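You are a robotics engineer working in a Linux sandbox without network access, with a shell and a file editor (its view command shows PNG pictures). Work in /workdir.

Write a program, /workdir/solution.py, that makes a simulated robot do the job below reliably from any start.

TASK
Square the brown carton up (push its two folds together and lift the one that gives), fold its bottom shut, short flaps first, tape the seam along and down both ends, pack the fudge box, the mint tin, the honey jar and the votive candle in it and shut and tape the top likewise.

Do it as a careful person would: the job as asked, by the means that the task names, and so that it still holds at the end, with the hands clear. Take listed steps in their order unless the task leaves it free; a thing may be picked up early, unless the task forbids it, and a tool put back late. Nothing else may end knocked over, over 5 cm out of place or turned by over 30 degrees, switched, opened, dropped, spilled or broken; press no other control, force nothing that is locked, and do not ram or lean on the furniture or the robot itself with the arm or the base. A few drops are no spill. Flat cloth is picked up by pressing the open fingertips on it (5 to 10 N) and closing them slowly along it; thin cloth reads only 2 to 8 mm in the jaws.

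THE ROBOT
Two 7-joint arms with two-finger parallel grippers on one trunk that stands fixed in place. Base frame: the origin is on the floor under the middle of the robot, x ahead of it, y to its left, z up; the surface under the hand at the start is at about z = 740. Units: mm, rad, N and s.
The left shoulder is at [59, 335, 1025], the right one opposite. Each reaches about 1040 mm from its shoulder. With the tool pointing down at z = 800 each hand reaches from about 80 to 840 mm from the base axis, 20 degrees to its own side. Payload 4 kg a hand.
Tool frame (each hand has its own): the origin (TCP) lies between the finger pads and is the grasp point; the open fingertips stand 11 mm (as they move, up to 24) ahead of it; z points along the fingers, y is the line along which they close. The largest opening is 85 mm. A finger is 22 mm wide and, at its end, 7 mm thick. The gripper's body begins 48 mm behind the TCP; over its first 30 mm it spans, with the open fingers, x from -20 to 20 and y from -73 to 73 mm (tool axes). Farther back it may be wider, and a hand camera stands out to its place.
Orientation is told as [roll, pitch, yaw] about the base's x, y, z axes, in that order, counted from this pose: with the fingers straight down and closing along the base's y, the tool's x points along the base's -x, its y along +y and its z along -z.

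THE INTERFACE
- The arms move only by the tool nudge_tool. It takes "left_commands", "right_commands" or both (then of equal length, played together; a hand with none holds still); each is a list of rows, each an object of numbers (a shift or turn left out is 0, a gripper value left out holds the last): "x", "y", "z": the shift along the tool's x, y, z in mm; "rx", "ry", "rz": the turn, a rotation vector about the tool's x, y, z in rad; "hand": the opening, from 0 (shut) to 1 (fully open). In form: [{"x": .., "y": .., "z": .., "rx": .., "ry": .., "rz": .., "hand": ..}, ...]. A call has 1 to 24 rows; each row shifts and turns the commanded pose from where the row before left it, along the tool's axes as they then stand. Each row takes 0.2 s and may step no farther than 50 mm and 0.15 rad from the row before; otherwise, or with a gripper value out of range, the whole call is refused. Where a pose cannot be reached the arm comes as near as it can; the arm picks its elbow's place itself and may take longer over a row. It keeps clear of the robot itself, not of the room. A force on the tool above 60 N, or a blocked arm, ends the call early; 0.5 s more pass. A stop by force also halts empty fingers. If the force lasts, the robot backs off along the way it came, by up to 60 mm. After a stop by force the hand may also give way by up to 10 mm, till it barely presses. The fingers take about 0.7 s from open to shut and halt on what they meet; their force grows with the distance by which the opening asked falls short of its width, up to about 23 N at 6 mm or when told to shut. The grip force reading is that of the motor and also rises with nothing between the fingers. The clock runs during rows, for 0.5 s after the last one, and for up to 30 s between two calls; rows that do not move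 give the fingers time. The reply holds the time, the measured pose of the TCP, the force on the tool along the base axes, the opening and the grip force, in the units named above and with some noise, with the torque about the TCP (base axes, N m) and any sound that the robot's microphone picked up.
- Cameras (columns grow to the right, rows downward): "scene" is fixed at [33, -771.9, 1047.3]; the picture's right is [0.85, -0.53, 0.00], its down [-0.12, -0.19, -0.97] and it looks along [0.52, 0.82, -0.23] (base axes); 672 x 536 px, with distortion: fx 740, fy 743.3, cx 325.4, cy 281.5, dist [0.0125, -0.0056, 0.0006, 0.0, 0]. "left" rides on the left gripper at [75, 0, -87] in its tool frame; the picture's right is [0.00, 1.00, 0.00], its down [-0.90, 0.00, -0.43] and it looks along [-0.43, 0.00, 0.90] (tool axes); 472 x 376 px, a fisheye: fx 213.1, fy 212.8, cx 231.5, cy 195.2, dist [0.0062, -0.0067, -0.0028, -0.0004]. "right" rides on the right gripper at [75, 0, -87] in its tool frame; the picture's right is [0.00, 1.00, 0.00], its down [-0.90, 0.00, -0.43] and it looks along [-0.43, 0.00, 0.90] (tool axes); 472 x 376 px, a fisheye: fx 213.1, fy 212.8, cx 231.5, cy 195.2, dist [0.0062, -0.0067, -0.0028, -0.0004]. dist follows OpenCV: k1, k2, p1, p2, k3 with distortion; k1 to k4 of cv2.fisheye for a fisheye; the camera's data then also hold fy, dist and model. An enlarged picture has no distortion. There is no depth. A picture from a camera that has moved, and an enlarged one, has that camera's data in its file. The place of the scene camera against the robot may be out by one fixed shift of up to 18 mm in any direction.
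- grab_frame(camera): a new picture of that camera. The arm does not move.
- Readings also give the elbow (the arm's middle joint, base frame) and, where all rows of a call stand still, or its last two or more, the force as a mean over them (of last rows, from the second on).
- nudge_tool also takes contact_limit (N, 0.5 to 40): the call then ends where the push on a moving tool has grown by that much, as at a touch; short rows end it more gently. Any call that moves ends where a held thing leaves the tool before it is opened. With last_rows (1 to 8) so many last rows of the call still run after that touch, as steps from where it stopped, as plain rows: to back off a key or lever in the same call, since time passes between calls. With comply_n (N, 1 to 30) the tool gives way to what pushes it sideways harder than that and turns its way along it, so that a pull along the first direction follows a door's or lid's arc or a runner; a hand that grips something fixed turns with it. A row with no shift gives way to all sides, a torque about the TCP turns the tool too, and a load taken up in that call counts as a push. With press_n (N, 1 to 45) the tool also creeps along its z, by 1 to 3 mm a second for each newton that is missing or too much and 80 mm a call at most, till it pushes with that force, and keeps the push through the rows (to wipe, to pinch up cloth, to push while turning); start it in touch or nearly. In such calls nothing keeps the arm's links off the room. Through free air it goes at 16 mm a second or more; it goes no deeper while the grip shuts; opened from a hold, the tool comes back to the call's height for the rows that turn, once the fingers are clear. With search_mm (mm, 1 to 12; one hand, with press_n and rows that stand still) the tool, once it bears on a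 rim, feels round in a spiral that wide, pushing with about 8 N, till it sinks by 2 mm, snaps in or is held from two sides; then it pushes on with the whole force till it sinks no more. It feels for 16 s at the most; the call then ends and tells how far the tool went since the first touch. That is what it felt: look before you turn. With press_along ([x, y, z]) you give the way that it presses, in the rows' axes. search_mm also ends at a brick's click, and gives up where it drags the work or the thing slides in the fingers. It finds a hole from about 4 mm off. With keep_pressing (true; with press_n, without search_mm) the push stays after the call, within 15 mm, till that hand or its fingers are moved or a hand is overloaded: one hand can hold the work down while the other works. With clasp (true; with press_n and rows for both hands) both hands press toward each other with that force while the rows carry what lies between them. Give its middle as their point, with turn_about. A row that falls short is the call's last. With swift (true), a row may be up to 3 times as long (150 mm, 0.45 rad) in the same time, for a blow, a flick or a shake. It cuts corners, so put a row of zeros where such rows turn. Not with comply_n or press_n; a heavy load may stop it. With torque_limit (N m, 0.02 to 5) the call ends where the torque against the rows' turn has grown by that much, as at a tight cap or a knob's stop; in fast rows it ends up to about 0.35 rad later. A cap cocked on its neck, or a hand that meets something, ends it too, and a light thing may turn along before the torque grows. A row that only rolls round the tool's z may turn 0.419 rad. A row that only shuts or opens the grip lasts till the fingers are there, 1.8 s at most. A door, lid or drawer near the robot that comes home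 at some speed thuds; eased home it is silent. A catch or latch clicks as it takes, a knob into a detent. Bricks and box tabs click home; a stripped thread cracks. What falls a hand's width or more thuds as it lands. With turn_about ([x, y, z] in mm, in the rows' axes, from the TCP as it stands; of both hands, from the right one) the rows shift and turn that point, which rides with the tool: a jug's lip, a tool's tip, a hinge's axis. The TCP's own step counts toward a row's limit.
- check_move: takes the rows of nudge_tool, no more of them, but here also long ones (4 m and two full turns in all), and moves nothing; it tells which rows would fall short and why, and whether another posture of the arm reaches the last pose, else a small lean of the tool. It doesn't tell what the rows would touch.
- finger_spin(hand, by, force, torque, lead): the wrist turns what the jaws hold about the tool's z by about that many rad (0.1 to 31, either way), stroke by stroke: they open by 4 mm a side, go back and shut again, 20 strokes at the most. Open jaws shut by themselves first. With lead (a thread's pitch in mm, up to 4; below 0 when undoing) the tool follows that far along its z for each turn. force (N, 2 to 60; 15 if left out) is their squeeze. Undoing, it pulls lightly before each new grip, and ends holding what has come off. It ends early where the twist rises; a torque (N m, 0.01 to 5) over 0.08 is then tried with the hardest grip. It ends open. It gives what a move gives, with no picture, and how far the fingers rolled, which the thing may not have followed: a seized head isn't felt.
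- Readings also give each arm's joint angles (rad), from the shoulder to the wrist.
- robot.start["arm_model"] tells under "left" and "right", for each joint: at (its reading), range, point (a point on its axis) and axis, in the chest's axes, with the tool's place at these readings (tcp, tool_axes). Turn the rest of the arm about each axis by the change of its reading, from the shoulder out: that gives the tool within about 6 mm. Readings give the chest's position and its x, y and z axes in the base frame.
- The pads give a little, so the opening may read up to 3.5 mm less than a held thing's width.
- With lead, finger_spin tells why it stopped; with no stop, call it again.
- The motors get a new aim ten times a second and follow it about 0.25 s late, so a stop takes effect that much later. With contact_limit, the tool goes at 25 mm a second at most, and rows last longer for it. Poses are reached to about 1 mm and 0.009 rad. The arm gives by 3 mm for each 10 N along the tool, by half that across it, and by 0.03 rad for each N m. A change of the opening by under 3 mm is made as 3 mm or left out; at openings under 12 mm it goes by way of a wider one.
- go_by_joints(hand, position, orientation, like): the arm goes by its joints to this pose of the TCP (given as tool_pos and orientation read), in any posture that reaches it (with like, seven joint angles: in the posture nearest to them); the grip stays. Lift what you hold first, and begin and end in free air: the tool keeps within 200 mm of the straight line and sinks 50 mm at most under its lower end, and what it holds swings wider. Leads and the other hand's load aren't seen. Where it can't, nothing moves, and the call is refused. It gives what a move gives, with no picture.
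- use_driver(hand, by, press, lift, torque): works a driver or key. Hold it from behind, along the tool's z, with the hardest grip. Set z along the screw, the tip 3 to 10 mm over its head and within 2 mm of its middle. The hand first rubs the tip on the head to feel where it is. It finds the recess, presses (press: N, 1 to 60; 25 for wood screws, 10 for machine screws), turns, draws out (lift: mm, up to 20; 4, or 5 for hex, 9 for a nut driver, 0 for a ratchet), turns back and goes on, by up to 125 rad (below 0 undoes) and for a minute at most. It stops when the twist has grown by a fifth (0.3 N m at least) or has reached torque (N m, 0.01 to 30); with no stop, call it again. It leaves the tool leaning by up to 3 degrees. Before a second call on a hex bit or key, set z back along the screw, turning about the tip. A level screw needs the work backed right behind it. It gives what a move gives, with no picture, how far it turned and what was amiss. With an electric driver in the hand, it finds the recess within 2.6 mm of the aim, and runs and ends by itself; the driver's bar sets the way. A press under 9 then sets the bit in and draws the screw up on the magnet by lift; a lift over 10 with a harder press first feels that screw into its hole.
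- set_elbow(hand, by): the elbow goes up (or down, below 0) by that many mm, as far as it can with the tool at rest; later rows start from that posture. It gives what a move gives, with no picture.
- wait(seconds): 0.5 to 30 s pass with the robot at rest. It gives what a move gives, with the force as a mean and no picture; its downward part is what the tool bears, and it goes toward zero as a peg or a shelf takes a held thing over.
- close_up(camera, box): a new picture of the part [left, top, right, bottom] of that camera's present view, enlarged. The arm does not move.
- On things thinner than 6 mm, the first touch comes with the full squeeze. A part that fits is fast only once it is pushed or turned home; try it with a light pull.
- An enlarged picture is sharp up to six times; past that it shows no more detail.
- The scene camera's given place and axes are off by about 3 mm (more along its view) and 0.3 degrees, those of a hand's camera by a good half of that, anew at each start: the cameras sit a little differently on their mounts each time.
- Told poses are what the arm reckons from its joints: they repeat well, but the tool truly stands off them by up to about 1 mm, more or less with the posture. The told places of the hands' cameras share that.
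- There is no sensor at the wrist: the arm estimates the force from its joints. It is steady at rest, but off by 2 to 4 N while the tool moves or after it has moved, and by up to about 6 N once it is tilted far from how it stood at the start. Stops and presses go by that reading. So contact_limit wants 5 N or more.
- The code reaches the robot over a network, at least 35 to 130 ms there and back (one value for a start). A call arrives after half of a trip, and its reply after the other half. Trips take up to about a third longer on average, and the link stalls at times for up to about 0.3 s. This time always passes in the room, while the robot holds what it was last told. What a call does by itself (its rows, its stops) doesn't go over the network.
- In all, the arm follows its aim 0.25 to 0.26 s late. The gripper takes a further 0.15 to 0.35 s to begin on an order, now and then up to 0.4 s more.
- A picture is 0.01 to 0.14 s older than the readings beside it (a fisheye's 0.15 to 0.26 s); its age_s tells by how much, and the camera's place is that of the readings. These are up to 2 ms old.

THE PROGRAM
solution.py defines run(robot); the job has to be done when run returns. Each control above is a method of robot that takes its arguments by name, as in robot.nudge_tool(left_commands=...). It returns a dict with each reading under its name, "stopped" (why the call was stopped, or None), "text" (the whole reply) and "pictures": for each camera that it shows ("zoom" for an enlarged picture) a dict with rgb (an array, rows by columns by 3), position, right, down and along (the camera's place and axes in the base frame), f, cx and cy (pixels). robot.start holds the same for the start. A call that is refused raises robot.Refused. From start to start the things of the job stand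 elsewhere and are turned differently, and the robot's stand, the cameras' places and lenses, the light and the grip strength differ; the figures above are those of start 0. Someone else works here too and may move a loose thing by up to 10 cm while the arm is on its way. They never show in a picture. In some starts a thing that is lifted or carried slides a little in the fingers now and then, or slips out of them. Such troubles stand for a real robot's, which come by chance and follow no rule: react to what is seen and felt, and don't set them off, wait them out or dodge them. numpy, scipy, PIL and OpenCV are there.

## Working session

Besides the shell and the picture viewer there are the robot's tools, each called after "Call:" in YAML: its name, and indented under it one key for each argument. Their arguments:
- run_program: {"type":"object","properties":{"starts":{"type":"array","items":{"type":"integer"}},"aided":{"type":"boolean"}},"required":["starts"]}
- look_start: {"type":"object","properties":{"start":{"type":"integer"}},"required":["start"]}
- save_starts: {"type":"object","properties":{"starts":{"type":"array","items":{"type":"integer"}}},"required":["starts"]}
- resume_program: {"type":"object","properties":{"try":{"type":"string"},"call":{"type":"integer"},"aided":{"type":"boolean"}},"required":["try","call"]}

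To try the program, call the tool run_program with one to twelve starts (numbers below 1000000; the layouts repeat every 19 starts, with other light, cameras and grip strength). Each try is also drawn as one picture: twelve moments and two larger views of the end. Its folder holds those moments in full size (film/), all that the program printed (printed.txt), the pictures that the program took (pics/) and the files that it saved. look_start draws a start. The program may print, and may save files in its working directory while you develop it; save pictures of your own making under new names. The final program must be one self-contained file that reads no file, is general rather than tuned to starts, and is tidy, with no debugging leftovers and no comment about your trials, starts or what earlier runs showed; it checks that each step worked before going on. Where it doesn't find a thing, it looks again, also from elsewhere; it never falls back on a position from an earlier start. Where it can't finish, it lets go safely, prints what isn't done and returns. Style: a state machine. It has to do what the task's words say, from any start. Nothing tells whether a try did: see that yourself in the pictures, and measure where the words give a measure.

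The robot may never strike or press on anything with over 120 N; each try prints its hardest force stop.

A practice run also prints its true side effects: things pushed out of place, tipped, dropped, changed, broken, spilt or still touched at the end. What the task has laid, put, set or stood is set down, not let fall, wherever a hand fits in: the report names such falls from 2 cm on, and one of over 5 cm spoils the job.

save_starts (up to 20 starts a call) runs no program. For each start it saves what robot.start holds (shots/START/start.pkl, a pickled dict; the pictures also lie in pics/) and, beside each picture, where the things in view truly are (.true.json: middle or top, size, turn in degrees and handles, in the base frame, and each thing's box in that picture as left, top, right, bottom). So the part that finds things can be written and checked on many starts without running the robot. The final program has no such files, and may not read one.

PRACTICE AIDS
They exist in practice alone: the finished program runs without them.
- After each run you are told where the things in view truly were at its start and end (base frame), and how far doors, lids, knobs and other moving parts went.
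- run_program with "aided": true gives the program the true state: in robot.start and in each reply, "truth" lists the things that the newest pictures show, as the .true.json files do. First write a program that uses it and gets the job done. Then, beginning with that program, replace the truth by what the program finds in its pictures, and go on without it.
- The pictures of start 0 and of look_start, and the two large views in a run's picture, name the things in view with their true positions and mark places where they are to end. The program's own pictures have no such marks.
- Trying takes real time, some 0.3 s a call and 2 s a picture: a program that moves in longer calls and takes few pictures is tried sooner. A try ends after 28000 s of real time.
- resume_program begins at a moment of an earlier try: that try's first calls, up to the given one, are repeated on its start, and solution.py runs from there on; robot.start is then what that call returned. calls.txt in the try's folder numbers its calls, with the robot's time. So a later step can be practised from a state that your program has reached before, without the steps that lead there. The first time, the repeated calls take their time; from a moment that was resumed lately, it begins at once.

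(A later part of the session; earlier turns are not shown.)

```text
truly, at the end (base frame, mm): brown carton middle [496.0, -263.0, 792.0], turned -90.0 degrees; green tape gun middle [434.0, -528.0, 769.0], turned 24.0 degrees; brown carton right top flap middle [418.0, -340.0, 839.0], turned to 90.7 degrees (shut 90.0, open 0.0); brown carton right wall middle [419.0, -378.0, 792.0], turned to 87.5 degrees (shut 90.0, open 0.0); brown carton left top flap middle [421.0, -192.0, 838.0], turned to 91.9 degrees (shut 90.0, open 0.0); brown carton left wall middle [419.0, -154.0, 792.0], turned to 87.5 degrees (shut 90.0, open 0.0); brown carton back top flap middle [381.0, -269.0, 843.0], turned to 90.2 degrees (shut 90.0, open 0.0); brown carton front top flap middle [458.0, -263.0, 843.0], turned to 90.4 degrees (shut 90.0, open 0.0); brown carton back wall middle [343.0, -269.0, 792.0], turned to 92.5 degrees (shut 90.0, open 0.0)
truly, parts that move: brown carton back top flap turns from 90 (shut) to 0 (open) degrees: 0 at the start, 0 to 90.4 on the way, 90.2 at the end; brown carton right wall turns from 90 (shut) to 0 (open) degrees: 2 at the start, 2 to 135 on the way, 87.5 at the end; brown carton back wall turns from 90 (shut) to 0 (open) degrees: 178 at the start, 45 to 178 on the way, 92.5 at the end; brown carton right bottom flap turns from 90 (shut) to 0 (open) degrees: -0 at the start, -0 to 152.6 on the way, 89.7 at the end; brown carton back bottom flap turns from 90 (shut) to 0 (open) degrees: 0 at the start, 0 to 90.4 on the way, 90 at the end; brown carton front top flap turns from 90 (shut) to 0 (open) degrees: 0 at the start, 0 to 90.4 on the way, 90.4 at the end; brown carton left top flap turns from 90 (shut) to 0 (open) degrees: 0 at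 the start, 0 to 152.8 on the way, 91.9 at the end; brown carton left wall turns from 90 (shut) to 0 (open) degrees: 2 at the start, 2 to 135 on the way, 87.5 at the end
The carton is packed and taped.

start 223: the program ran to its end; ended at 697 s after 377 calls; force stops 0; side effects: none; picture: runs/101_start223/film.png
truly, at the start (base frame, mm): brown carton middle [324.0, -94.0, 742.0], turned -72.0 degrees; fudge box middle [590.0, 67.0, 755.0], turned 159.0 degrees; brown carton inside top [281.0, -107.0, 818.0], turned -72.0 degrees; mint tin middle [319.0, 152.0, 752.0], turned 27.0 degrees; honey jar middle [421.0, 112.0, 761.0], turned -176.0 degrees; votive candle middle [372.0, 280.0, 759.0], turned -97.0 degrees; leaflet middle [670.0, -221.0, 873.0], turned -87.0 degrees; brown carton back top flap middle [454.0, -209.0, 751.0], turned to 0.0 degrees (shut 90.0, open 0.0); brown carton right top flap middle [461.0, -243.0, 744.0], turned to -0.0 degrees (shut 90.0, open 0.0); brown carton back wall middle [370.0, -236.0, 751.0], turned to 178.0 degrees (shut 90.0, open 0.0); brown carton right wall middle [381.0, -270.0, 744.0], turned to 2.0 degrees (shut 90.0, open 0.0); brown carton front top flap middle [408.0, -66.0, 742.0], turned to 0.0 degrees (shut 90.0, open 0.0); brown carton left top flap middle [394.0, -34.0, 748.0], turned to 0.0 degrees (shut 90.0, open 0.0); brown carton left wall middle [313.0, -60.0, 748.0], turned to 2.0 degrees (shut 90.0, open 0.0); brown carton back bottom flap middle [285.0, -263.0, 751.0], turned to 0.0 degrees (shut 90.0, open 0.0); brown carton right bottom flap middle [300.0, -296.0, 744.0], turned to -0.0 degrees (shut 90.0, open 0.0)
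truly, at the end (base frame, mm): brown carton middle [474.0, -204.0, 792.0], turned -89.0 degrees; green tape gun middle [417.0, -558.0, 769.0], turned -6.0 degrees; brown carton left top flap middle [398.0, -135.0, 839.0], turned to 90.3 degrees (shut 90.0, open 0.0); brown carton right top flap middle [397.0, -282.0, 839.0], turned to 90.7 degrees (shut 90.0, open 0.0); brown carton left wall middle [396.0, -97.0, 792.0], turned to 87.5 degrees (shut 90.0, open 0.0); brown carton right wall middle [399.0, -320.0, 792.0], turned to 87.5 degrees (shut 90.0, open 0.0); brown carton back top flap middle [359.0, -212.0, 843.0], turned to 90.2 degrees (shut 90.0, open 0.0); brown carton front top flap middle [436.0, -205.0, 843.0], turned to 90.3 degrees (shut 90.0, open 0.0)
truly, parts that move: brown carton back top flap turns from 90 (shut) to 0 (open) degrees: 0 at the start, 0 to 90.3 on the way, 90.2 at the end; brown carton right top flap turns from 90 (shut) to 0 (open) degrees: -0 at the start, -0 to 150.7 on the way, 90.7 at the end; brown carton back wall turns from 90 (shut) to 0 (open) degrees: 178 at the start, 45 to 178 on the way, 92.5 at the end; brown carton right wall turns from 90 (shut) to 0 (open) degrees: 2 at the start, 2 to 135 on the way, 87.5 at the end; brown carton front top flap turns from 90 (shut) to 0 (open) degrees: 0 at the start, 0 to 90.3 on the way, 90.3 at the end; brown carton left top flap turns from 90 (shut) to 0 (open) degrees: 0 at the start, 0 to 150.2 on the way, 90.3 at the end; brown carton left wall turns from 90 (shut) to 0 (open) degrees: 2 at the start, 2 to 135 on the way, 87.5 at the end; brown carton back bottom flap turns from 90 (shut) to 0 (open) degrees: 0 at the start, 0 to 90.4 on the way, 90 at the end
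The carton is packed and taped.

start 224: the program ran to its end; ended at 919 s after 515 calls; force stops 0; side effects: none; picture: runs/101_start224/film.png
truly, at the start (base frame, mm): brown carton middle [485.0, -156.0, 742.0], turned -80.0 degrees; fudge box middle [581.0, 67.0, 755.0], turned 152.0 degrees; brown carton inside top [441.0, -164.0, 818.0], turned -80.0 degrees; mint tin middle [319.0, 51.0, 752.0], turned -99.0 degrees; honey jar middle [428.0, 45.0, 761.0], turned -162.0 degrees; votive candle middle [312.0, 131.0, 759.0], turned 59.0 degrees; brown carton back wall middle [512.0, -304.0, 751.0], turned to 178.0 degrees (shut 90.0, open 0.0); brown carton back bottom flap middle [424.0, -320.0, 751.0], turned to 0.0 degrees (shut 90.0, open 0.0); brown carton right wall middle [518.0, -339.0, 744.0], turned to 2.0 degrees (shut 90.0, open 0.0); brown carton right bottom flap middle [434.0, -354.0, 744.0], turned to -0.0 degrees (shut 90.0, open 0.0); brown carton back top flap middle [599.0, -288.0, 751.0], turned to 0.0 degrees (shut 90.0, open 0.0); brown carton front bottom flap middle [397.0, -172.0, 742.0], turned to 0.0 degrees (shut 90.0, open 0.0); brown carton left wall middle [478.0, -122.0, 748.0], turned to 2.0 degrees (shut 90.0, open 0.0); brown carton right top flap middle [601.0, -323.0, 744.0], turned to -0.0 degrees (shut 90.0, open 0.0); brown carton left bottom flap middle [395.0, -137.0, 748.0], turned to 0.0 degrees (shut 90.0, open 0.0); brown carton front top flap middle [572.0, -140.0, 742.0], turned to 0.0 degrees (shut 90.0, open 0.0)
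truly, at the end (base frame, mm): brown carton middle [516.0, -194.0, 792.0], turned -88.0 degrees; green tape gun middle [430.0, -529.0, 769.0], turned 15.0 degrees; brown carton right top flap middle [440.0, -273.0, 839.0], turned to 90.7 degrees (shut 90.0, open 0.0); brown carton right wall middle [443.0, -312.0, 792.0], turned to 87.5 degrees (shut 90.0, open 0.0); brown carton left top flap middle [439.0, -126.0, 837.0], turned to 93.1 degrees (shut 90.0, open 0.0); brown carton left wall middle [436.0, -88.0, 792.0], turned to 87.5 degrees (shut 90.0, open 0.0); brown carton back top flap middle [401.0, -204.0, 843.0], turned to 90.2 degrees (shut 90.0, open 0.0); brown carton front top flap middle [478.0, -195.0, 843.0], turned to 90.4 degrees (shut 90.0, open 0.0); brown carton back wall middle [363.0, -205.0, 792.0], turned to 92.5 degrees (shut 90.0, open 0.0)
truly, parts that move: brown carton back wall turns from 90 (shut) to 0 (open) degrees: 178 at the start, 45 to 178 on the way, 92.5 at the end; brown carton back bottom flap turns from 90 (shut) to 0 (open) degrees: 0 at the start, 0 to 90.4 on the way, 90 at the end; brown carton right wall turns from 90 (shut) to 0 (open) degrees: 2 at the start, 2 to 135 on the way, 87.5 at the end; brown carton right bottom flap turns from 90 (shut) to 0 (open) degrees: -0 at the start, -0 to 153.3 on the way, 89.7 at the end; brown carton back top flap turns from 90 (shut) to 0 (open) degrees: 0 at the start, 0 to 90.4 on the way, 90.2 at the end; brown carton front bottom flap turns from 90 (shut) to 0 (open) degrees: 0 at the start, 0 to 90.4 on the way, 90 at the end; brown carton left wall turns from 90 (shut) to 0 (open) degrees: 2 at the start, 2 to 135 on the way, 87.5 at the end; brown carton right top flap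 turns from 90 (shut) to 0 (open) degrees: -0 at the start, -0 to 150.5 on the way, 90.7 at the end
tape (bottom): the tape gun slipped out of the right hand
spot_gun (bottom): the tape gun does not lie where it did
flip_gun (bottom): the tape gun slipped out of the right hand
spot_gun (bottom): the tape gun does not lie where it did
pack (top): the honey jar slipped out of the left hand
The carton is packed and taped.

start 225: the program ran to its end; ended at 717 s after 388 calls; force stops 0; side effects: none; picture: runs/101_start225/film.png
truly, at the start (base frame, mm): brown carton middle [445.0, -203.0, 742.0], turned -88.0 degrees; fudge box middle [530.0, 53.0, 755.0], turned -156.0 degrees; brown carton inside top [401.0, -205.0, 818.0], turned -88.0 degrees; mint tin middle [419.0, 113.0, 752.0], turned 61.0 degrees; honey jar middle [504.0, 241.0, 761.0], turned -96.0 degrees; votive candle middle [416.0, -24.0, 759.0], turned 36.0 degrees; brown carton back wall middle [451.0, -353.0, 751.0], turned to 178.0 degrees (shut 90.0, open 0.0); brown carton back top flap middle [540.0, -349.0, 751.0], turned to 0.0 degrees (shut 90.0, open 0.0); leaflet middle [706.0, -240.0, 873.0], turned -90.0 degrees; brown carton left wall middle [444.0, -168.0, 748.0], turned to 2.0 degrees (shut 90.0, open 0.0); brown carton front top flap middle [534.0, -200.0, 742.0], turned to 0.0 degrees (shut 90.0, open 0.0); brown carton left top flap middle [529.0, -165.0, 748.0], turned to 0.0 degrees (shut 90.0, open 0.0); brown carton right wall middle [452.0, -388.0, 744.0], turned to 2.0 degrees (shut 90.0, open 0.0); brown carton back bottom flap middle [362.0, -356.0, 751.0], turned to 0.0 degrees (shut 90.0, open 0.0); brown carton right top flap middle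 [537.0, -385.0, 744.0], turned to -0.0 degrees (shut 90.0, open 0.0); brown carton front bottom flap middle [356.0, -207.0, 742.0], turned to 0.0 degrees (shut 90.0, open 0.0)
truly, at the end (base frame, mm): brown carton middle [508.0, -224.0, 792.0], turned -90.0 degrees; green tape gun middle [467.0, -575.0, 769.0], turned -1.0 degrees; brown carton right top flap middle [430.0, -300.0, 839.0], turned to 90.5 degrees (shut 90.0, open 0.0); brown carton right wall middle [431.0, -338.0, 792.0], turned to 87.5 degrees (shut 90.0, open 0.0); brown carton left top flap middle [434.0, -153.0, 838.0], turned to 92.3 degrees (shut 90.0, open 0.0); brown carton left wall middle [432.0, -115.0, 792.0], turned to 87.5 degrees (shut 90.0, open 0.0); brown carton back top flap middle [393.0, -229.0, 843.0], turned to 90.2 degrees (shut 90.0, open 0.0); brown carton front top flap middle [470.0, -224.0, 843.0], turned to 90.4 degrees (shut 90.0, open 0.0); brown carton back wall middle [355.0, -229.0, 792.0], turned to 92.5 degrees (shut 90.0, open 0.0)
truly, parts that move: brown carton back wall turns from 90 (shut) to 0 (open) degrees: 178 at the start, 45 to 178 on the way, 92.5 at the end; brown carton back top flap turns from 90 (shut) to 0 (open) degrees: 0 at the start, 0 to 90.4 on the way, 90.2 at the end; brown carton left wall turns from 90 (shut) to 0 (open) degrees: 2 at the start, 2 to 135 on the way, 87.5 at the end; brown carton front top flap turns from 90 (shut) to 0 (open) degrees: 0 at the start, 0 to 90.4 on the way, 90.4 at the end; brown carton left top flap turns from 90 (shut) to 0 (open) degrees: 0 at the start, 0 to 153.3 on the way, 92.3 at the end; brown carton right wall turns from 90 (shut) to 0 (open) degrees: 2 at the start, 2 to 135 on the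 way, 87.5 at the end; brown carton back bottom flap turns from 90 (shut) to 0 (open) degrees: 0 at the start, 0 to 90.4 on the way, 90 at the end; brown carton right top flap turns from 90 (shut) to 0 (open) degrees: -0 at the start, -0 to 149.1 on the way, 90.5 at the end
pack (top): the honey jar has been moved
The carton is packed and taped.

start 226: the program ran to its end; ended at 746 s after 383 calls; force stops 0; side effects: none; picture: runs/101_start226/film.png
truly, at the start (base frame, mm): brown carton middle [444.0, -214.0, 742.0], turned -93.0 degrees; fudge box middle [352.0, 119.0, 755.0], turned -146.0 degrees; brown carton inside top [400.0, -211.0, 818.0], turned -93.0 degrees; mint tin middle [416.0, -1.0, 752.0], turned -93.0 degrees; honey jar middle [381.0, 242.0, 761.0], turned 90.0 degrees; votive candle middle [523.0, 44.0, 759.0], turned 50.0 degrees; brown carton back top flap middle [524.0, -369.0, 751.0], turned to 0.0 degrees (shut 90.0, open 0.0); brown carton back wall middle [435.0, -364.0, 751.0], turned to 178.0 degrees (shut 90.0, open 0.0); green tape gun middle [446.0, -563.0, 769.0], turned 19.0 degrees; brown carton back bottom flap middle [347.0, -358.0, 751.0], turned to 0.0 degrees (shut 90.0, open 0.0); brown carton right bottom flap middle [348.0, -394.0, 744.0], turned to -0.0 degrees (shut 90.0, open 0.0); brown carton front top flap middle [533.0, -219.0, 742.0], turned to 0.0 degrees (shut 90.0, open 0.0); brown carton left top flap middle [531.0, -184.0, 748.0], turned to 0.0 degrees (shut 90.0, open 0.0); brown carton left wall middle [446.0, -179.0, 748.0], turned to 2.0 degrees (shut 90.0, open 0.0); brown carton front bottom flap middle [356.0, -209.0, 742.0], turned to 0.0 degrees (shut 90.0, open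 0.0); brown carton left bottom flap middle [361.0, -174.0, 748.0], turned to 0.0 degrees (shut 90.0, open 0.0)
truly, at the end (base frame, mm): brown carton middle [513.0, -202.0, 792.0], turned -88.0 degrees; green tape gun middle [451.0, -563.0, 769.0], turned 19.0 degrees; brown carton right top flap middle [438.0, -282.0, 839.0], turned to 90.6 degrees (shut 90.0, open 0.0); brown carton left top flap middle [436.0, -134.0, 838.0], turned to 91.7 degrees (shut 90.0, open 0.0); brown carton right wall middle [441.0, -320.0, 792.0], turned to 87.4 degrees (shut 90.0, open 0.0); brown carton left wall middle [433.0, -96.0, 792.0], turned to 87.4 degrees (shut 90.0, open 0.0); brown carton back top flap middle [398.0, -213.0, 843.0], turned to 90.2 degrees (shut 90.0, open 0.0); brown carton front top flap middle [475.0, -204.0, 843.0], turned to 90.3 degrees (shut 90.0, open 0.0); brown carton back wall middle [360.0, -214.0, 792.0], turned to 92.6 degrees (shut 90.0, open 0.0)
truly, parts that move: brown carton back top flap turns from 90 (shut) to 0 (open) degrees: 0 at the start, 0 to 90.3 on the way, 90.2 at the end; brown carton back wall turns from 90 (shut) to 0 (open) degrees: 178 at the start, 45 to 178 on the way, 92.6 at the end; brown carton back bottom flap turns from 90 (shut) to 0 (open) degrees: 0 at the start, 0 to 90.4 on the way, 90 at the end; brown carton right bottom flap turns from 90 (shut) to 0 (open) degrees: -0 at the start, -0 to 153.8 on the way, 89.7 at the end; brown carton front top flap turns from 90 (shut) to 0 (open) degrees: 0 at the start, -0.4 to 90.4 on the way, 90.3 at the end; brown carton left top flap turns from 90 (shut) to 0 (open) degrees: 0 at the start, 0 to 152.3 on the way, 91.7 at the end; brown carton left wall turns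 from 90 (shut) to 0 (open) degrees: 2 at the start, 2 to 135 on the way, 87.4 at the end; brown carton front bottom flap turns from 90 (shut) to 0 (open) degrees: 0 at the start, 0 to 90.4 on the way, 90 at the end
The carton is packed and taped.

start 227: the program ran to its end; ended at 715 s after 377 calls; force stops 0; side effects: none; picture: runs/101_start227/film.png
truly, at the start (base frame, mm): brown carton middle [426.0, -175.0, 742.0], turned -100.0 degrees; fudge box middle [563.0, 183.0, 755.0], turned -95.0 degrees; brown carton inside top [382.0, -167.0, 818.0], turned -100.0 degrees; mint tin middle [288.0, 199.0, 752.0], turned -7.0 degrees; honey jar middle [516.0, 86.0, 761.0], turned 23.0 degrees; votive candle middle [509.0, -9.0, 759.0], turned 11.0 degrees; brown carton front top flap middle [513.0, -190.0, 742.0], turned to 0.0 degrees (shut 90.0, open 0.0); brown carton left top flap middle [515.0, -155.0, 748.0], turned to 0.0 degrees (shut 90.0, open 0.0); brown carton back top flap middle [488.0, -338.0, 751.0], turned to 0.0 degrees (shut 90.0, open 0.0); brown carton left wall middle [432.0, -140.0, 748.0], turned to 2.0 degrees (shut 90.0, open 0.0); brown carton back wall middle [400.0, -323.0, 751.0], turned to 178.0 degrees (shut 90.0, open 0.0); leaflet middle [729.0, -200.0, 873.0], turned -90.0 degrees; brown carton left bottom flap middle [348.0, -126.0, 748.0], turned to 0.0 degrees (shut 90.0, open 0.0); brown carton front bottom flap middle [338.0, -160.0, 742.0], turned to 0.0 degrees (shut 90.0, open 0.0); brown carton back bottom flap middle [313.0, -308.0, 751.0], turned to 0.0 degrees (shut 90.0, open 0.0); green tape gun middle [389.0, -541.0, 769.0], turned 10.0 degrees
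truly, at the end (base frame, mm): brown carton middle [515.0, -203.0, 792.0], turned -88.0 degrees; green tape gun middle [390.0, -542.0, 769.0], turned 9.0 degrees; brown carton right top flap middle [439.0, -283.0, 839.0], turned to 90.7 degrees (shut 90.0, open 0.0); brown carton left top flap middle [437.0, -135.0, 837.0], turned to 93.2 degrees (shut 90.0, open 0.0); brown carton left wall middle [434.0, -97.0, 792.0], turned to 87.5 degrees (shut 90.0, open 0.0); brown carton right wall middle [442.0, -321.0, 792.0], turned to 87.5 degrees (shut 90.0, open 0.0); brown carton back top flap middle [400.0, -214.0, 843.0], turned to 90.2 degrees (shut 90.0, open 0.0); brown carton front top flap middle [477.0, -205.0, 843.0], turned to 90.4 degrees (shut 90.0, open 0.0)
truly, parts that move: brown carton front top flap turns from 90 (shut) to 0 (open) degrees: 0 at the start, 0 to 90.4 on the way, 90.4 at the end; brown carton left top flap turns from 90 (shut) to 0 (open) degrees: 0 at the start, 0 to 154.8 on the way, 93.2 at the end; brown carton back top flap turns from 90 (shut) to 0 (open) degrees: 0 at the start, 0 to 90.4 on the way, 90.2 at the end; brown carton left wall turns from 90 (shut) to 0 (open) degrees: 2 at the start, 2 to 135 on the way, 87.5 at the end; brown carton back wall turns from 90 (shut) to 0 (open) degrees: 178 at the start, 45 to 178 on the way, 92.5 at the end; brown carton left bottom flap turns from 90 (shut) to 0 (open) degrees: 0 at the start, 0 to 153.4 on the way, 89.7 at the end; brown carton front bottom flap turns from 90 (shut) to 0 (open) degrees: 0 at the start, 0 to 90.4 on the way, 90 at the end; brown carton back bottom flap turns from 90 (shut) to 0 (open) degrees: 0 at the start, 0 to 90.4 on the way, 90 at the end
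The carton is packed and taped.
```

```bash
cd /workdir; cmp solution.py dev/final_101.py && echo same; cat dev/chk.py; ls runs | tail -15
```

```text
same
import sys,glob,json,cv2,numpy as np
# chk.py RUN -> pics/m.png (goods in the open carton), pics/m2.png (tape on the ends)
rows=[];tp=[]
for d in sorted(glob.glob('/workdir/runs/%03d_start*'%int(sys.argv[1]))):
    k=d.split('start')[1]
    P=[(f[:-5],json.load(open(f))['position']) for f in sorted(glob.glob(d+'/pics/*_[lr]*.json'))]
    def im(f,box,s):
        a=cv2.imread(f+'.png')[box[1]:box[3],box[0]:box[2]]; a=cv2.resize(a,None,fx=s,fy=s,interpolation=cv2.INTER_AREA).copy(); return a
    f=[f for f,p in P if f.endswith('right') and abs(p[2]-1127.5)<3][-1]
    a=im(f,(110,10,354,200),1.25); cv2.putText(a,k,(4,16),0,.6,(0,255,255),2); rows.append(a)
    r=[]
    for z in(1090,1016):
        pr=[(a,b) for (a,p),(b,q) in zip(P,P[1:]) if a.endswith('left') and b.endswith('right') and abs(p[2]-z)<3 and abs(q[2]-z)<3 and abs(p[1]-q[1]-540)<15][-1]
        r+=[im(pr[0],(280,30,440,220),.95),im(pr[1],(24,30,184,220),.95)]
    a=np.hstack(r); cv2.putText(a,k+' bottom',(4,16),0,.5,(0,255,255),1); cv2.putText(a,'top',(310,16),0,.5,(0,255,255),1); tp.append(np.pad(a,((1,1),(3,3),(0,0))))
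def grid(L,n):
    while len(L)%n: L.append(0*L[0])
    return np.vstack([np.hstack(L[i:i+n]) for i in range(0,len(L),n)])
cv2.imwrite('/workdir/pics/m.png',grid(rows,4)); cv2.imwrite('/workdir/pics/m2.png',grid(tp,2))
098_start199
099_start214
100_start214
101_start216
101_start217
101_start218
101_start219
101_start220
101_start221
101_start222
101_start223
101_start224
101_start225
101_start226
101_start227
```

```bash
cd /workdir; cat runs/101_start216/printed.txt | tail -40; ls runs/101_start216/pics | tail -40
```

```text
pack (top): the mint tin slipped out of the left hand
pack (top): the mint tin has been moved
pack (top): the mint tin is not where it was
pack (top): the mint tin has been moved
pack (top): the mint tin has been moved
pack (top): the mint tin has been moved
pack (top): the mint tin has been moved
pack (top): the mint tin has been moved
pack (top): the mint tin has been moved
Not done: pack the mint tin, pack the honey jar, pack the votive candle, fold the top shut, tape the top
372_left.json
372_left.png
377_right.json
377_right.png
381_right.json
381_right.png
390_right.json
390_right.png
393_right.json
393_right.png
396_right.json
396_right.png
406_right.json
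406_right.png
409_right.json
409_right.png
412_right.json
412_right.png
421_left.json
421_left.png
424_left.json
424_left.png
427_left.json
427_left.png
431_left.json
431_left.png
443_right.json
443_right.png
448_right.json
448_right.png
452_right.json
452_right.png
455_right.json
455_right.png
464_right.json
464_right.png
467_right.json
467_right.png
470_right.json
470_right.png
```

```bash
cd /workdir/dev; sed -i "s/^    k=d.split('start')\[1\]/    k=d.split('start')[1]\n    if k in sys.argv[2:]: continue/" chk.py; python3 chk.py 101 216; cp ../pics/m.png ../pics/m_101.png; cp ../pics/m2.png ../pics/m2_101.png; grep -n "def " /workdir/src/d_job.py
```

```text
20:    def __init__(self, robot):
31:    def run(self):
46:    def tick(self, step):
50:    def let_go(self, cause):
72:    def rise(self, hand):
90:    def surroundings(self, without=None):
101:    def all_but(self, thing):
105:    def parked(self, hand):
109:    def aside(self, hand):
113:    def untwist(self, hand):
127:    def look_down(self, point, distance):
139:    def overviews(self):
148:    def locate(self, form):
160:    def see_carton(self, hand, form):
171:    def at_station(self):
174:    def locate_at_station(self, form):
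181:    def glance(self, form):
188:    def survey(self):
211:    def reassess(self):
228:    def choose_station(self, views):
238:        def cost(place):
239:            def gap(points, half_n=HALF_WIDTH):
249:    def fold_fingers(self, stance, lifted, backed, lift_lean=4.0, back_lean=0.0):
262:    def beside_folds(self, stance, height):
265:    def bending_fingers(self, stance, bend):
277:    def choose_stance(self):
281:        def cost(stance):
288:    def square_up(self):
317:    def check_squeeze(self):
322:    def squeeze(self, pair_at):
328:    def carry(self, form, height, slant):
332:        def pitched(pitch, gap, share=0.0, lift=0.0):
336:        def cost(pitch):
348:    def stand_up(self):
360:        def pair_at(gap, angle=0.0, lift=0.0):
376:    def turn_over(self):
381:        def pair_at(gap, z, angle=0.0, slant=22.0):
399:    def check_open(self):
406:    def flap_finger(self, hinge, inward, axes, angle, radius, clear):
412:    def fold_short(self):
418:        def finger(side, angle, clear):
423:        def pair_at(angle, clear=0.0, lift=0.0):
436:    def fold_long(self):
442:        def finger(side, angle, clear):
447:        def pair_at(angle, clear=0.0, lift=0.0):
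464:    def gun_grasp(self, swing=0.0, lift=0.0):
471:    def gun_carried(self):
474:    def swing_gun_clear(self):
479:    def over_gun(self, lift):
482:    def spot_gun(self):
497:    def seek_gun(self):
512:    def topple_gun(self):
520:        def pose(place, angle=0.0, back=0.0):
536:    def handle_grasp(self, facing):
540:        def pose(tilt, lean):
544:        def cost(angles):
548:    def high_over(self, pose, lift):
551:    def flip_gun(self):
563:    def feel_down(self, hand, waypoint, where):
568:    def shut_on_gun(self):
576:    def take_gun(self):
588:    def untwist_loaded(self):
598:    def tip_gun(self):
602:        def finger(droop, clear=0.0):
613:    def carry_gun(self):
619:    def return_gun(self):
639:    def roller_at(self, along, height, pitch):
645:    def measure_gun(self):
663:    def holding_flaps(self, along, height, opening):
669:    def bracing(self, height):
679:    def lay_tape(self):
684:        def roll(rows, **options):
688:        def bear(row, way, force):
696:        def check_free():
746:    def tape(self):
761:    def stand_back(self):
765:    def check_tape(self):
785:    def grip_height(self, good):
789:    def axes_at(self, good, camera):
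793:    def pick_pose(self, good, yaw):
796:    def place_pose(self, good, lift):
804:    def room_to_pick(self, good, things, yaw):
808:    def choose_grasp(self, good):
813:        def cost(grasp):
822:    def make_way(self, hand):
828:    def approach(self, good):
847:    def pick(self, good):
863:    def lift_good(self, hand, good, pose):
872:    def drag_good(self):
877:        def pose(yaw, distance, lift):
881:        def cost(drag):
900:    def set_down(self, hand, pose):
910:    def next_good(self):
913:    def seek_good(self):
940:    def grasp_inside(self, good, place, packed):
947:        def pose(yaw, tilt, lean):
952:        def cost(angles):
959:        def effort(grasp):
969:    def way_inside(self, pose):
978:    def retrieve_good(self):
1006:    def look_round(self, place, things):
1020:    def plan_righting(self, good, start, things):
1024:        def moves(facing, spot):
1025:            def pose(place, lean, height):
1031:        def cost(plan):
1043:    def right_good(self):
1064:    def pack(self):
1091:    def finish(self):
1096:def run(robot):
```

View /workdir/pics/m_101.png

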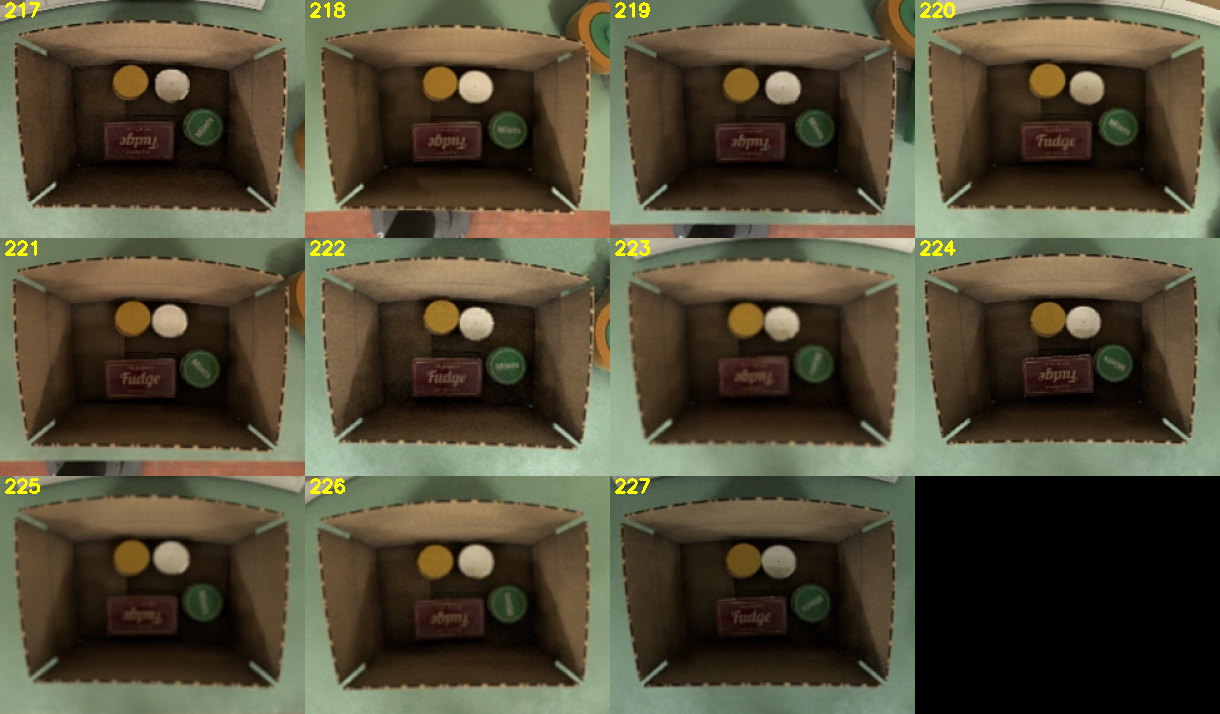

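View /workdir/pics/m2_101.png

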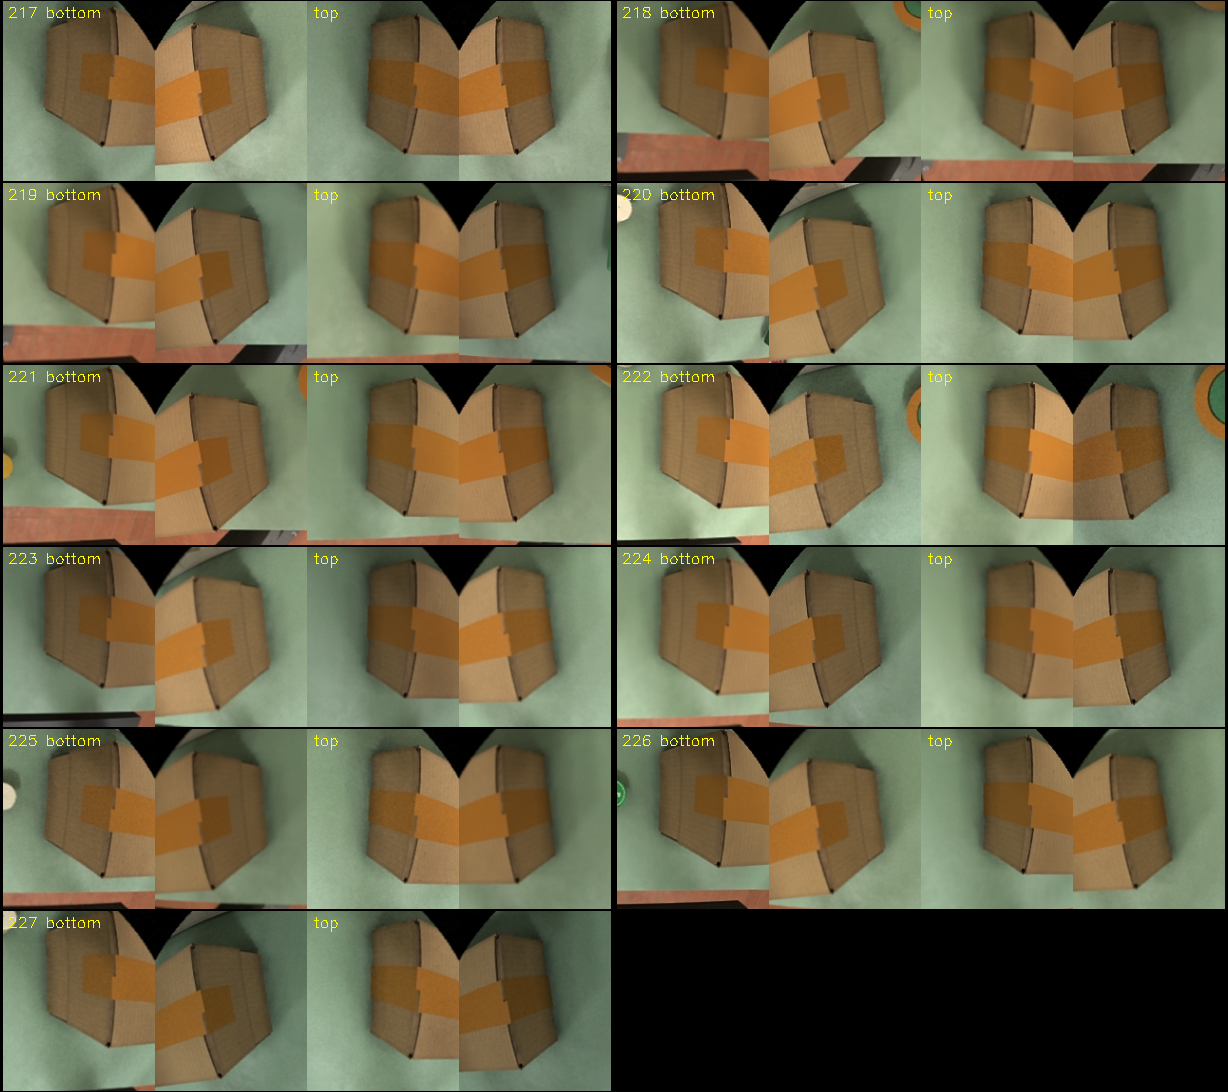

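```bash
cd /workdir; sed -n 783,1100p src/d_job.py
```

```text
    # ------------------------------------------------------------ packing

    def grip_height(self, good):
        """How high over a good's foot the TCP holds it."""
        return max(good.height - 28, 4) + (4 if good.length else 0) + finger_length(good.width)

    def axes_at(self, good, camera):
        """The hand's axes at a good: it leans to the camera's side or away, as it will in the carton."""
        return leaning(camera, np.sign(good.slot[1]) * good.lean)

    def pick_pose(self, good, yaw):
        return self.goods[good.name].at(0, 0, TABLE + self.grip_height(good)), self.axes_at(good, heading(yaw))

    def place_pose(self, good, lift):
        """The pose with the good that high over its slot; higher up it is over the carton's middle."""
        carton, (across, along), share = self.carton, good.slot, np.clip((170 - lift) / 120, 0, 1)
        tilt = good.tilt * share
        height = lift + self.grip_height(good) * cos(tilt) + good.width / 2 * sin(abs(tilt))
        return (carton.at(across * share, along, FLOOR + height),
                turn(carton.t, -tilt) @ self.axes_at(good, -np.sign(along) * carton.t))

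    def room_to_pick(self, good, things, yaw):
        pose = self.pick_pose(good, yaw)
        return min(things.room(*raised(pose, z), good.width + 22) for z in (0, 40, 80, 120))

    def choose_grasp(self, good):
        """The hand and the yaw with the most room about the good, within reach and unlike those that missed."""
        things, place = self.all_but(good), self.goods[good.name]
        inside = [self.place_pose(good, lift) for lift in (50, CARRY_LIFT)]

        def cost(grasp):
            arm, pose = self.hands.arms[grasp[0]], self.pick_pose(good, grasp[1])
            strain = arm.strain([pose, raised(pose, CARRY_LIFT), *inside])
            roll = abs(arm.roll(*pose) - arm.middle_roll)
            misses = sum(abs(wrap(grasp[1] - yaw)) < 50 for yaw in self.missed)
            return (lack(self.room_to_pick(good, things, grasp[1]), 15) + 2 * strain + 5 * misses
                    + roll / 25 + lack(150, roll) / 3 - SIDE[grasp[0]])
        return min(product(HANDS, (place.yaw, place.yaw + 180) if good.length else range(0, 360, 15)), key=cost)

    def make_way(self, hand):
        """Lift both hands over the open carton, and take the other one aside."""
        hands, other = self.hands, HANDS[hand == "left"]
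        hands.both([[hands.shifted(h, Z * lack(hands.aim[h][0][2], TABLE + CARRY_LIFT + 20)) for h in HANDS]])
        hands.go(**{other: [self.aside(other)]})

    def approach(self, good):
        """Bring a hand over the good till it is seen where it is expected; gives the hand and its yaw."""
        hands = self.hands
        for _ in range(4):
            hand, yaw = self.choose_grasp(good)
            pose = (*self.pick_pose(good, yaw), FULL_OPENING)
            room = self.room_to_pick(good, self.all_but(good), yaw)
            self.make_way(hand)
            hands.go(**{hand: [raised(pose, CARRY_LIFT), raised(pose, 100 if room > LEAST_ROOM else CARRY_LIFT)]})
            before = self.goods.pop(good.name)
            place = find_good(hands.look(hand), good, before, 170, self.all_but(good))
            if not place:
                self.missed.append(yaw)
                raise Setback(f"the {good.name} is not where it was")
            self.goods[good.name] = place
            if place.close_to(before, 15, 15 if good.length else 90):
                return hand, yaw + wrap(place.yaw - yaw, 180) if good.length else yaw
        raise Setback(f"the {good.name} is not seen twice in one place")

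    def pick(self, good):
        """Take the good from the table; gives the hand that holds it."""
        hands, (hand, yaw) = self.hands, self.approach(good)
        if self.room_to_pick(good, self.all_but(good), yaw) < LEAST_ROOM:
            self.resume = "drag_good"
            raise Setback(f"the {good.name} cannot be grasped where it lies")
        self.missed.append(yaw)
        place, pose = self.goods[good.name], self.pick_pose(good, yaw)
        for lift in (45, 0):
            self.feel_down(hand, (*raised(pose, lift), good.width + 22), "at the " + good.name)
            result = settle(hands.look(hand), good_shape(good), place, least=LEAST_SUPPORT)
            if not result or not place.close_to(Place(*result.values), 10, 8 if good.length else 90):
                raise Setback(f"the {good.name} has been moved")
        self.lift_good(hand, good, pose)
        return hand

    def lift_good(self, hand, good, pose):
        hands = self.hands
        hands.grip(hand, 0)
        if abs(hands.opening(hand) - good.width) > 5:
            hands.grip(hand, good.width + 22)
            raise Setback(f"the fingers did not shut on the {good.name}")
        hands.load[hand], self.lifted_from, self.missed = good.name, pose, []
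        hands.go(**{hand: [raised(pose, 40), raised(pose, CARRY_LIFT)]}, step=35)

    def drag_good(self):
        """With a fingertip on its top, draw the next good to where there is room to grasp it."""
        hands, good, self.resume, self.missed = self.hands, self.next_good(), "pack", []
        things, top = self.all_but(good), self.goods[good.name].at(0, 0, TABLE + good.height)

        def pose(yaw, distance, lift):
            away = heading(yaw)
            return tip_at(top + away * distance + Z * lift, frame(-Z * cos(28) - away * sin(28), away))

        def cost(drag):
            arm, yaw = hands.arms[drag[0]], drag[1]
            way = [pose(yaw, distance, lift) for distance, lift in ((0, 200), (0, 100), (0, 5), (DRAG, 5))]
            goal = top + heading(yaw) * DRAG - Z * good.height / 2
            return (5 * lack(min(things.room(*waypoint) for waypoint in way), 10) + 2 * arm.strain(way)
                    + lack(things.distance(goal[None])[0], 100) + 2 * lack(goal[0], NEAR_EDGE + 80)
                    + lack(150, abs(arm.roll(*way[2][:2]) - arm.middle_roll)))
        hand, yaw = min(product(HANDS, range(0, 360, 15)), key=cost)
        self.make_way(hand)
        hands.go(**{hand: [hands.eased(hand, pose(yaw, 0, 200)), pose(yaw, 0, 75)]})
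        hands.true_up()
        if hands.go(**{hand: [pose(yaw, 0, -6)]}, touch=6):
            raise Setback(f"the finger has not met the {good.name}")
        lift = hands.aim[hand][0][2] - pose(yaw, 0, 0)[0][2] - 2.5
        hands.go(**{hand: [pose(yaw, 0, lift), pose(yaw, DRAG, lift)]}, step=8)
        hands.go(**{hand: [pose(yaw, DRAG, 100)]})
        self.goods[good.name] = Place(*(top + heading(yaw) * DRAG)[:2], self.goods[good.name].yaw)
        return "pack"

    def set_down(self, hand, pose):
        """Set the good in the hand down on the table."""
        hands = self.hands
        hands.go(**{hand: [raised(pose, CARRY_LIFT), raised(pose, 70)]})
        hands.true_up(hand)
        hands.go(**{hand: [pose]}, touch=9)
        hands.load[hand] = self.lifted_from = None
        hands.grip(hand, hands.opening(hand) + 22)
        hands.go(**{hand: [raised(pose, CARRY_LIFT)]})

    def next_good(self):
        return next((good for good in GOODS if "pack the " + good.name not in self.done), None)

    def seek_good(self):
        """Look for the next good in the carton, then all over the table, and then as one that has fallen over."""
        good, near, views = self.next_good(), Place(470, self.carton.y + 150), []
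        self.locate(open_form("top"))
        if find_inside(self.hands.look("right")[0], good, self.carton):
            if self.lifted_from and len(self.missed) < MOST_GRASPS_INSIDE:
                return "retrieve_good"
            if self.lifted_from:
                self.fallen_in.append(good.name)
            self.lifted_from, self.missed = None, []
            self.tick("pack the " + good.name)
            return "pack"
        for fresh in self.overviews():
            views += fresh
            place = find_good(fresh, good, near, 500, self.all_but(good))
            if place:
                self.goods[good.name] = place
                return "right_good"
        for other in GOODS[GOODS.index(good) + 1:]:
            before = self.goods[other.name]
            self.goods[other.name] = find_good(views, other, before, 130, self.all_but(other)) or before
        place = None if good.length else find_stray(views, good, near, 500, self.all_but(good))
        if not place:
            raise Setback(f"the {good.name} is not found")
        self.goods[good.name] = place
        return "right_good"

    def grasp_inside(self, good, place, packed):
        """The hand, its (yaw, tilt, lean) and its waypoint at a good in the carton, with the most room there."""
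        walls, things = Obstacles(wall_parts(self.carton)), Obstacles(wall_parts(self.carton) + packed)
        foot = max([FLOOR] + [points[:, 2].max() for points, _ in packed
                              if Obstacles([(points, None)]).distance(place.at(0, 0, FLOOR + 10)[None])[0] < -5])
        opening = good.width + 20

        def pose(yaw, tilt, lean):
            height = finger_length(opening) + opening / 2 * sin(abs(tilt))
            return (place.at(0, 0, foot + height) + heading(yaw) * sin(lean) * (good.height / 2 - height),
                    turn(heading(yaw), tilt) @ leaning(heading(yaw), lean), opening)

        def cost(angles):
            yaw, tilt, lean = angles
            askew = wrap(yaw - place.yaw, 180) if good.length else 0
            misses = sum(abs(wrap(yaw - tried)) < 30 for tried in self.missed)
            return (lack(walls.room(*pose(*angles)), 4) + lack(things.room(*pose(*angles)), 0)
                    + 10 * abs(tilt) / good.height + abs(lean) / 10 + askew ** 2 / 60 + 8 * misses)

        def effort(grasp):
            arm, waypoint = self.hands.arms[grasp[0]], pose(*grasp[1])
            roll = abs(arm.roll(waypoint[0], plumb(waypoint[1])) - arm.middle_roll)
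            way = [waypoint, raised(waypoint, CARRY_LIFT), self.lifted_from]
            return cost(grasp[1]) + 2 * arm.strain(way) + lack(140, roll) / 3
        slants = range(-28, 29, 7)
        best = [min(product([self.carton.yaw + yaw], slants, slants), key=cost) for yaw in range(0, 360, 15)]
        hand, angles = min(product(HANDS, best), key=effort)
        return hand, angles, pose(*angles)

    def way_inside(self, pose):
        """The waypoints down into the carton to that pose, each shifted as far as it takes to clear the walls."""
        walls, shifts = Obstacles(wall_parts(self.carton)), slab(range(-16, 17, 4), range(-16, 17, 4), (0,))
        way = []
        for lift in range(220, 40, -20):
            choices = [(pose[0] + shift + Z * lift, *pose[1:]) for shift in shifts]
            way.append(min(choices, key=lambda at: lack(walls.room(*at), 10) + norm((at[0] - pose[0])[:2]) / 5))
        return way + [pose]

    def retrieve_good(self):
        """Take the next good, which has fallen into the carton, out again and set it down where it stood."""
        hands, good, self.resume = self.hands, self.next_good(), "seek_good"
        view = self.see_carton("right", open_form("top"))
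        *places, place = (find_inside(view, other, self.carton) for other in GOODS[:GOODS.index(good) + 1])
        if not place:
            raise Setback(f"the {good.name} is not seen in the carton")
        packed = [part for other, at in zip(GOODS, places) if at for part in good_shape(other)(*at.values)]
        hand, (yaw, _, lean), pose = self.grasp_inside(good, place, packed)
        way = self.way_inside(pose)
        self.missed.append(yaw)
        self.make_way(hand)
        hands.go(**{hand: [hands.eased(hand, (pose[0] + Z * 280, plumb(pose[1]), pose[2])), way[0]]})
        hands.true_up()
        if not hands.go(**{hand: way[1:]}, touch=8) and hands.aim[hand][0][2] > pose[0][2] + good.height / 2 + 5:
            raise Setback(f"the fingers met something over the {good.name}")
        hands.go(**{hand: [hands.shifted(hand, 5 * Z)]})
        hands.grip(hand, 0)
        if hands.opening(hand) < 20:
            raise Setback(f"the fingers did not shut on the {good.name}")
        spot = Place(*self.lifted_from[0][:2], bearing(self.lifted_from[1][:, 0]))
        hands.load[hand], self.missed = good.name, []
        self.lifted_from = spot.at(0, 0, TABLE + finger_length(hands.opening(hand)) + 4), leaning(spot.n, lean)
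        hands.go(**{hand: [waypoint[:2] for waypoint in way[-2::-1]]}, step=30)
        self.set_down(hand, self.lifted_from)
        self.goods[good.name] = spot
        return "right_good"

    def look_round(self, place, things):
        """Pictures of a place from four sides, from as low as there is room."""
        hands, hand = self.hands, "left" if place.y > self.carton.y else "right"
        points = [place.foot + vec(30, 0, TABLE) + 110 * heading(yaw) for yaw in range(0, 360, 45)]
        rings = [[hands.eased(hand, above(point, distance)) for point in points] for distance in (200, 260, 320, 380)]
        ring = next((ring for ring in rings if min(things.room(*pose) for pose in ring) > 20), rings[-1])
        self.make_way(hand)
        views = []
        for way in ([rings[-1][0], ring[0]], ring[1:3], ring[3:5], ring[5:7]):
            hands.go(**{hand: way})
            views += hands.look(hand)
        hands.go(**{hand: [rings[-1][6]]})
        return views

    def plan_righting(self, good, start, things):
        """The hand and its moves (from, to) that give a fallen good a quarter turn, elsewhere if need be."""
        back = finger_length(good.width) - (good.height / 2 - 11) / cos(45)

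        def moves(facing, spot):
            def pose(place, lean, height):
                axes = turn(place.t, lean) @ frame(-Z, facing * place.n)
                return place.at(0, 0, TABLE + height / 2) - back * axes[:, 2], axes
            carry = [(pose(start, 0, good.width), pose(spot, 0, good.width))] if spot is not start else []
            return carry + [(pose(spot, 45, good.width), pose(spot, -45, good.height))]

        def cost(plan):
            arm, poses = self.hands.arms[plan[0]], [pose for move in moves(*plan[1:]) for pose in move]
            way = [raised(pose, lift) for pose in poses for lift in (0, CARRY_LIFT / 2, CARRY_LIFT)]
            roll = max(abs(arm.roll(position, plumb(axes)) - arm.middle_roll) for position, axes in poses)
            from_trunk = min(norm((arm.shoulder + arm.wrist(*pose))[:2]) for pose in way)
            return (2 * arm.strain(way) + 2 * lack(min(things.room(*pose, good.width + 22) for pose in way), 12)
                    + lack(things.distance(plan[2].at(0, 0, TABLE + 40)[None])[0], 65) / 2 + lack(from_trunk, 280)
                    + lack(120, roll) / 3 + 3 * len(poses) + norm(plan[2].foot - start.foot) / 100)
        spots = [Place(*values) for values in product((370, 450, 530), (60, 180, 300), range(0, 360, 45))]
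        hand, facing, spot = min(product(HANDS, (1, -1), [start, *spots]), key=cost)
        return hand, moves(facing, spot), spot

    def right_good(self):
        """Stand the next good up if it has fallen over; one that is upside down first comes to lie on its side."""
        hands, good, self.lifted_from = self.hands, self.next_good(), None
        self.resume = "drag_good" if len(self.missed) > 2 else "pack"
        things, rough = self.all_but(good), self.goods[good.name]
        start = not good.length and find_fallen(self.look_round(rough, things), good, rough)
        if not start:
            return self.resume
        self.resume = "pack"
        del self.goods[good.name]
        hand, moves, spot = self.plan_righting(good, start, things)
        self.make_way(hand)
        for pose, goal in moves:
            hands.go(**{hand: [hands.eased(hand, (pose[0] + Z * 280, plumb(pose[1]), good.width + 22)),
                               raised(pose, CARRY_LIFT), raised(pose, 70)]})
            self.feel_down(hand, pose, "at the fallen " + good.name)
            self.lift_good(hand, good, pose)
            self.set_down(hand, goal)
        self.goods[good.name] = spot
        return "pack"

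    def pack(self):
        """Put the next good into the carton. One that has been lifted and not set down again has fallen."""
        hands, good = self.hands, self.next_good()
        if not good:
            return "fold_short"
        if good.name not in self.goods:
            return "seek_good"
        if self.lifted_from:
            self.approach(good)
        if self.lifted_from or len(self.missed) > 2:
            return "right_good"
        hand = self.pick(good)
        self.see_carton(hand, open_form("top"))
        way = [self.place_pose(good, lift) for lift in (CARRY_LIFT, 170, 50, 1)]
        hands.go(**{hand: way[:1]})
        hands.true_up()
        if not hands.go(**{hand: way[1:]}, touch=9) and hands.aim[hand][0][2] > way[-1][0][2] + 18:
            raise Setback(f"the {good.name} met something on its way into the carton")
        hands.load[hand] = self.lifted_from = None
        del self.goods[good.name]
        hands.grip(hand, good.width + 8)
        hands.go(**{hand: way[-2::-1]}, step=30)
        if not find_inside(self.see_carton(hand, open_form("top")), good, self.carton):
            raise Setback(f"the {good.name} is not seen in the carton")
        self.tick("pack the " + good.name)
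        return "pack"

    def finish(self):
        self.hands.both([[self.parked(hand) for hand in HANDS]])
        return None


def run(robot):
    Job(robot).run()
```

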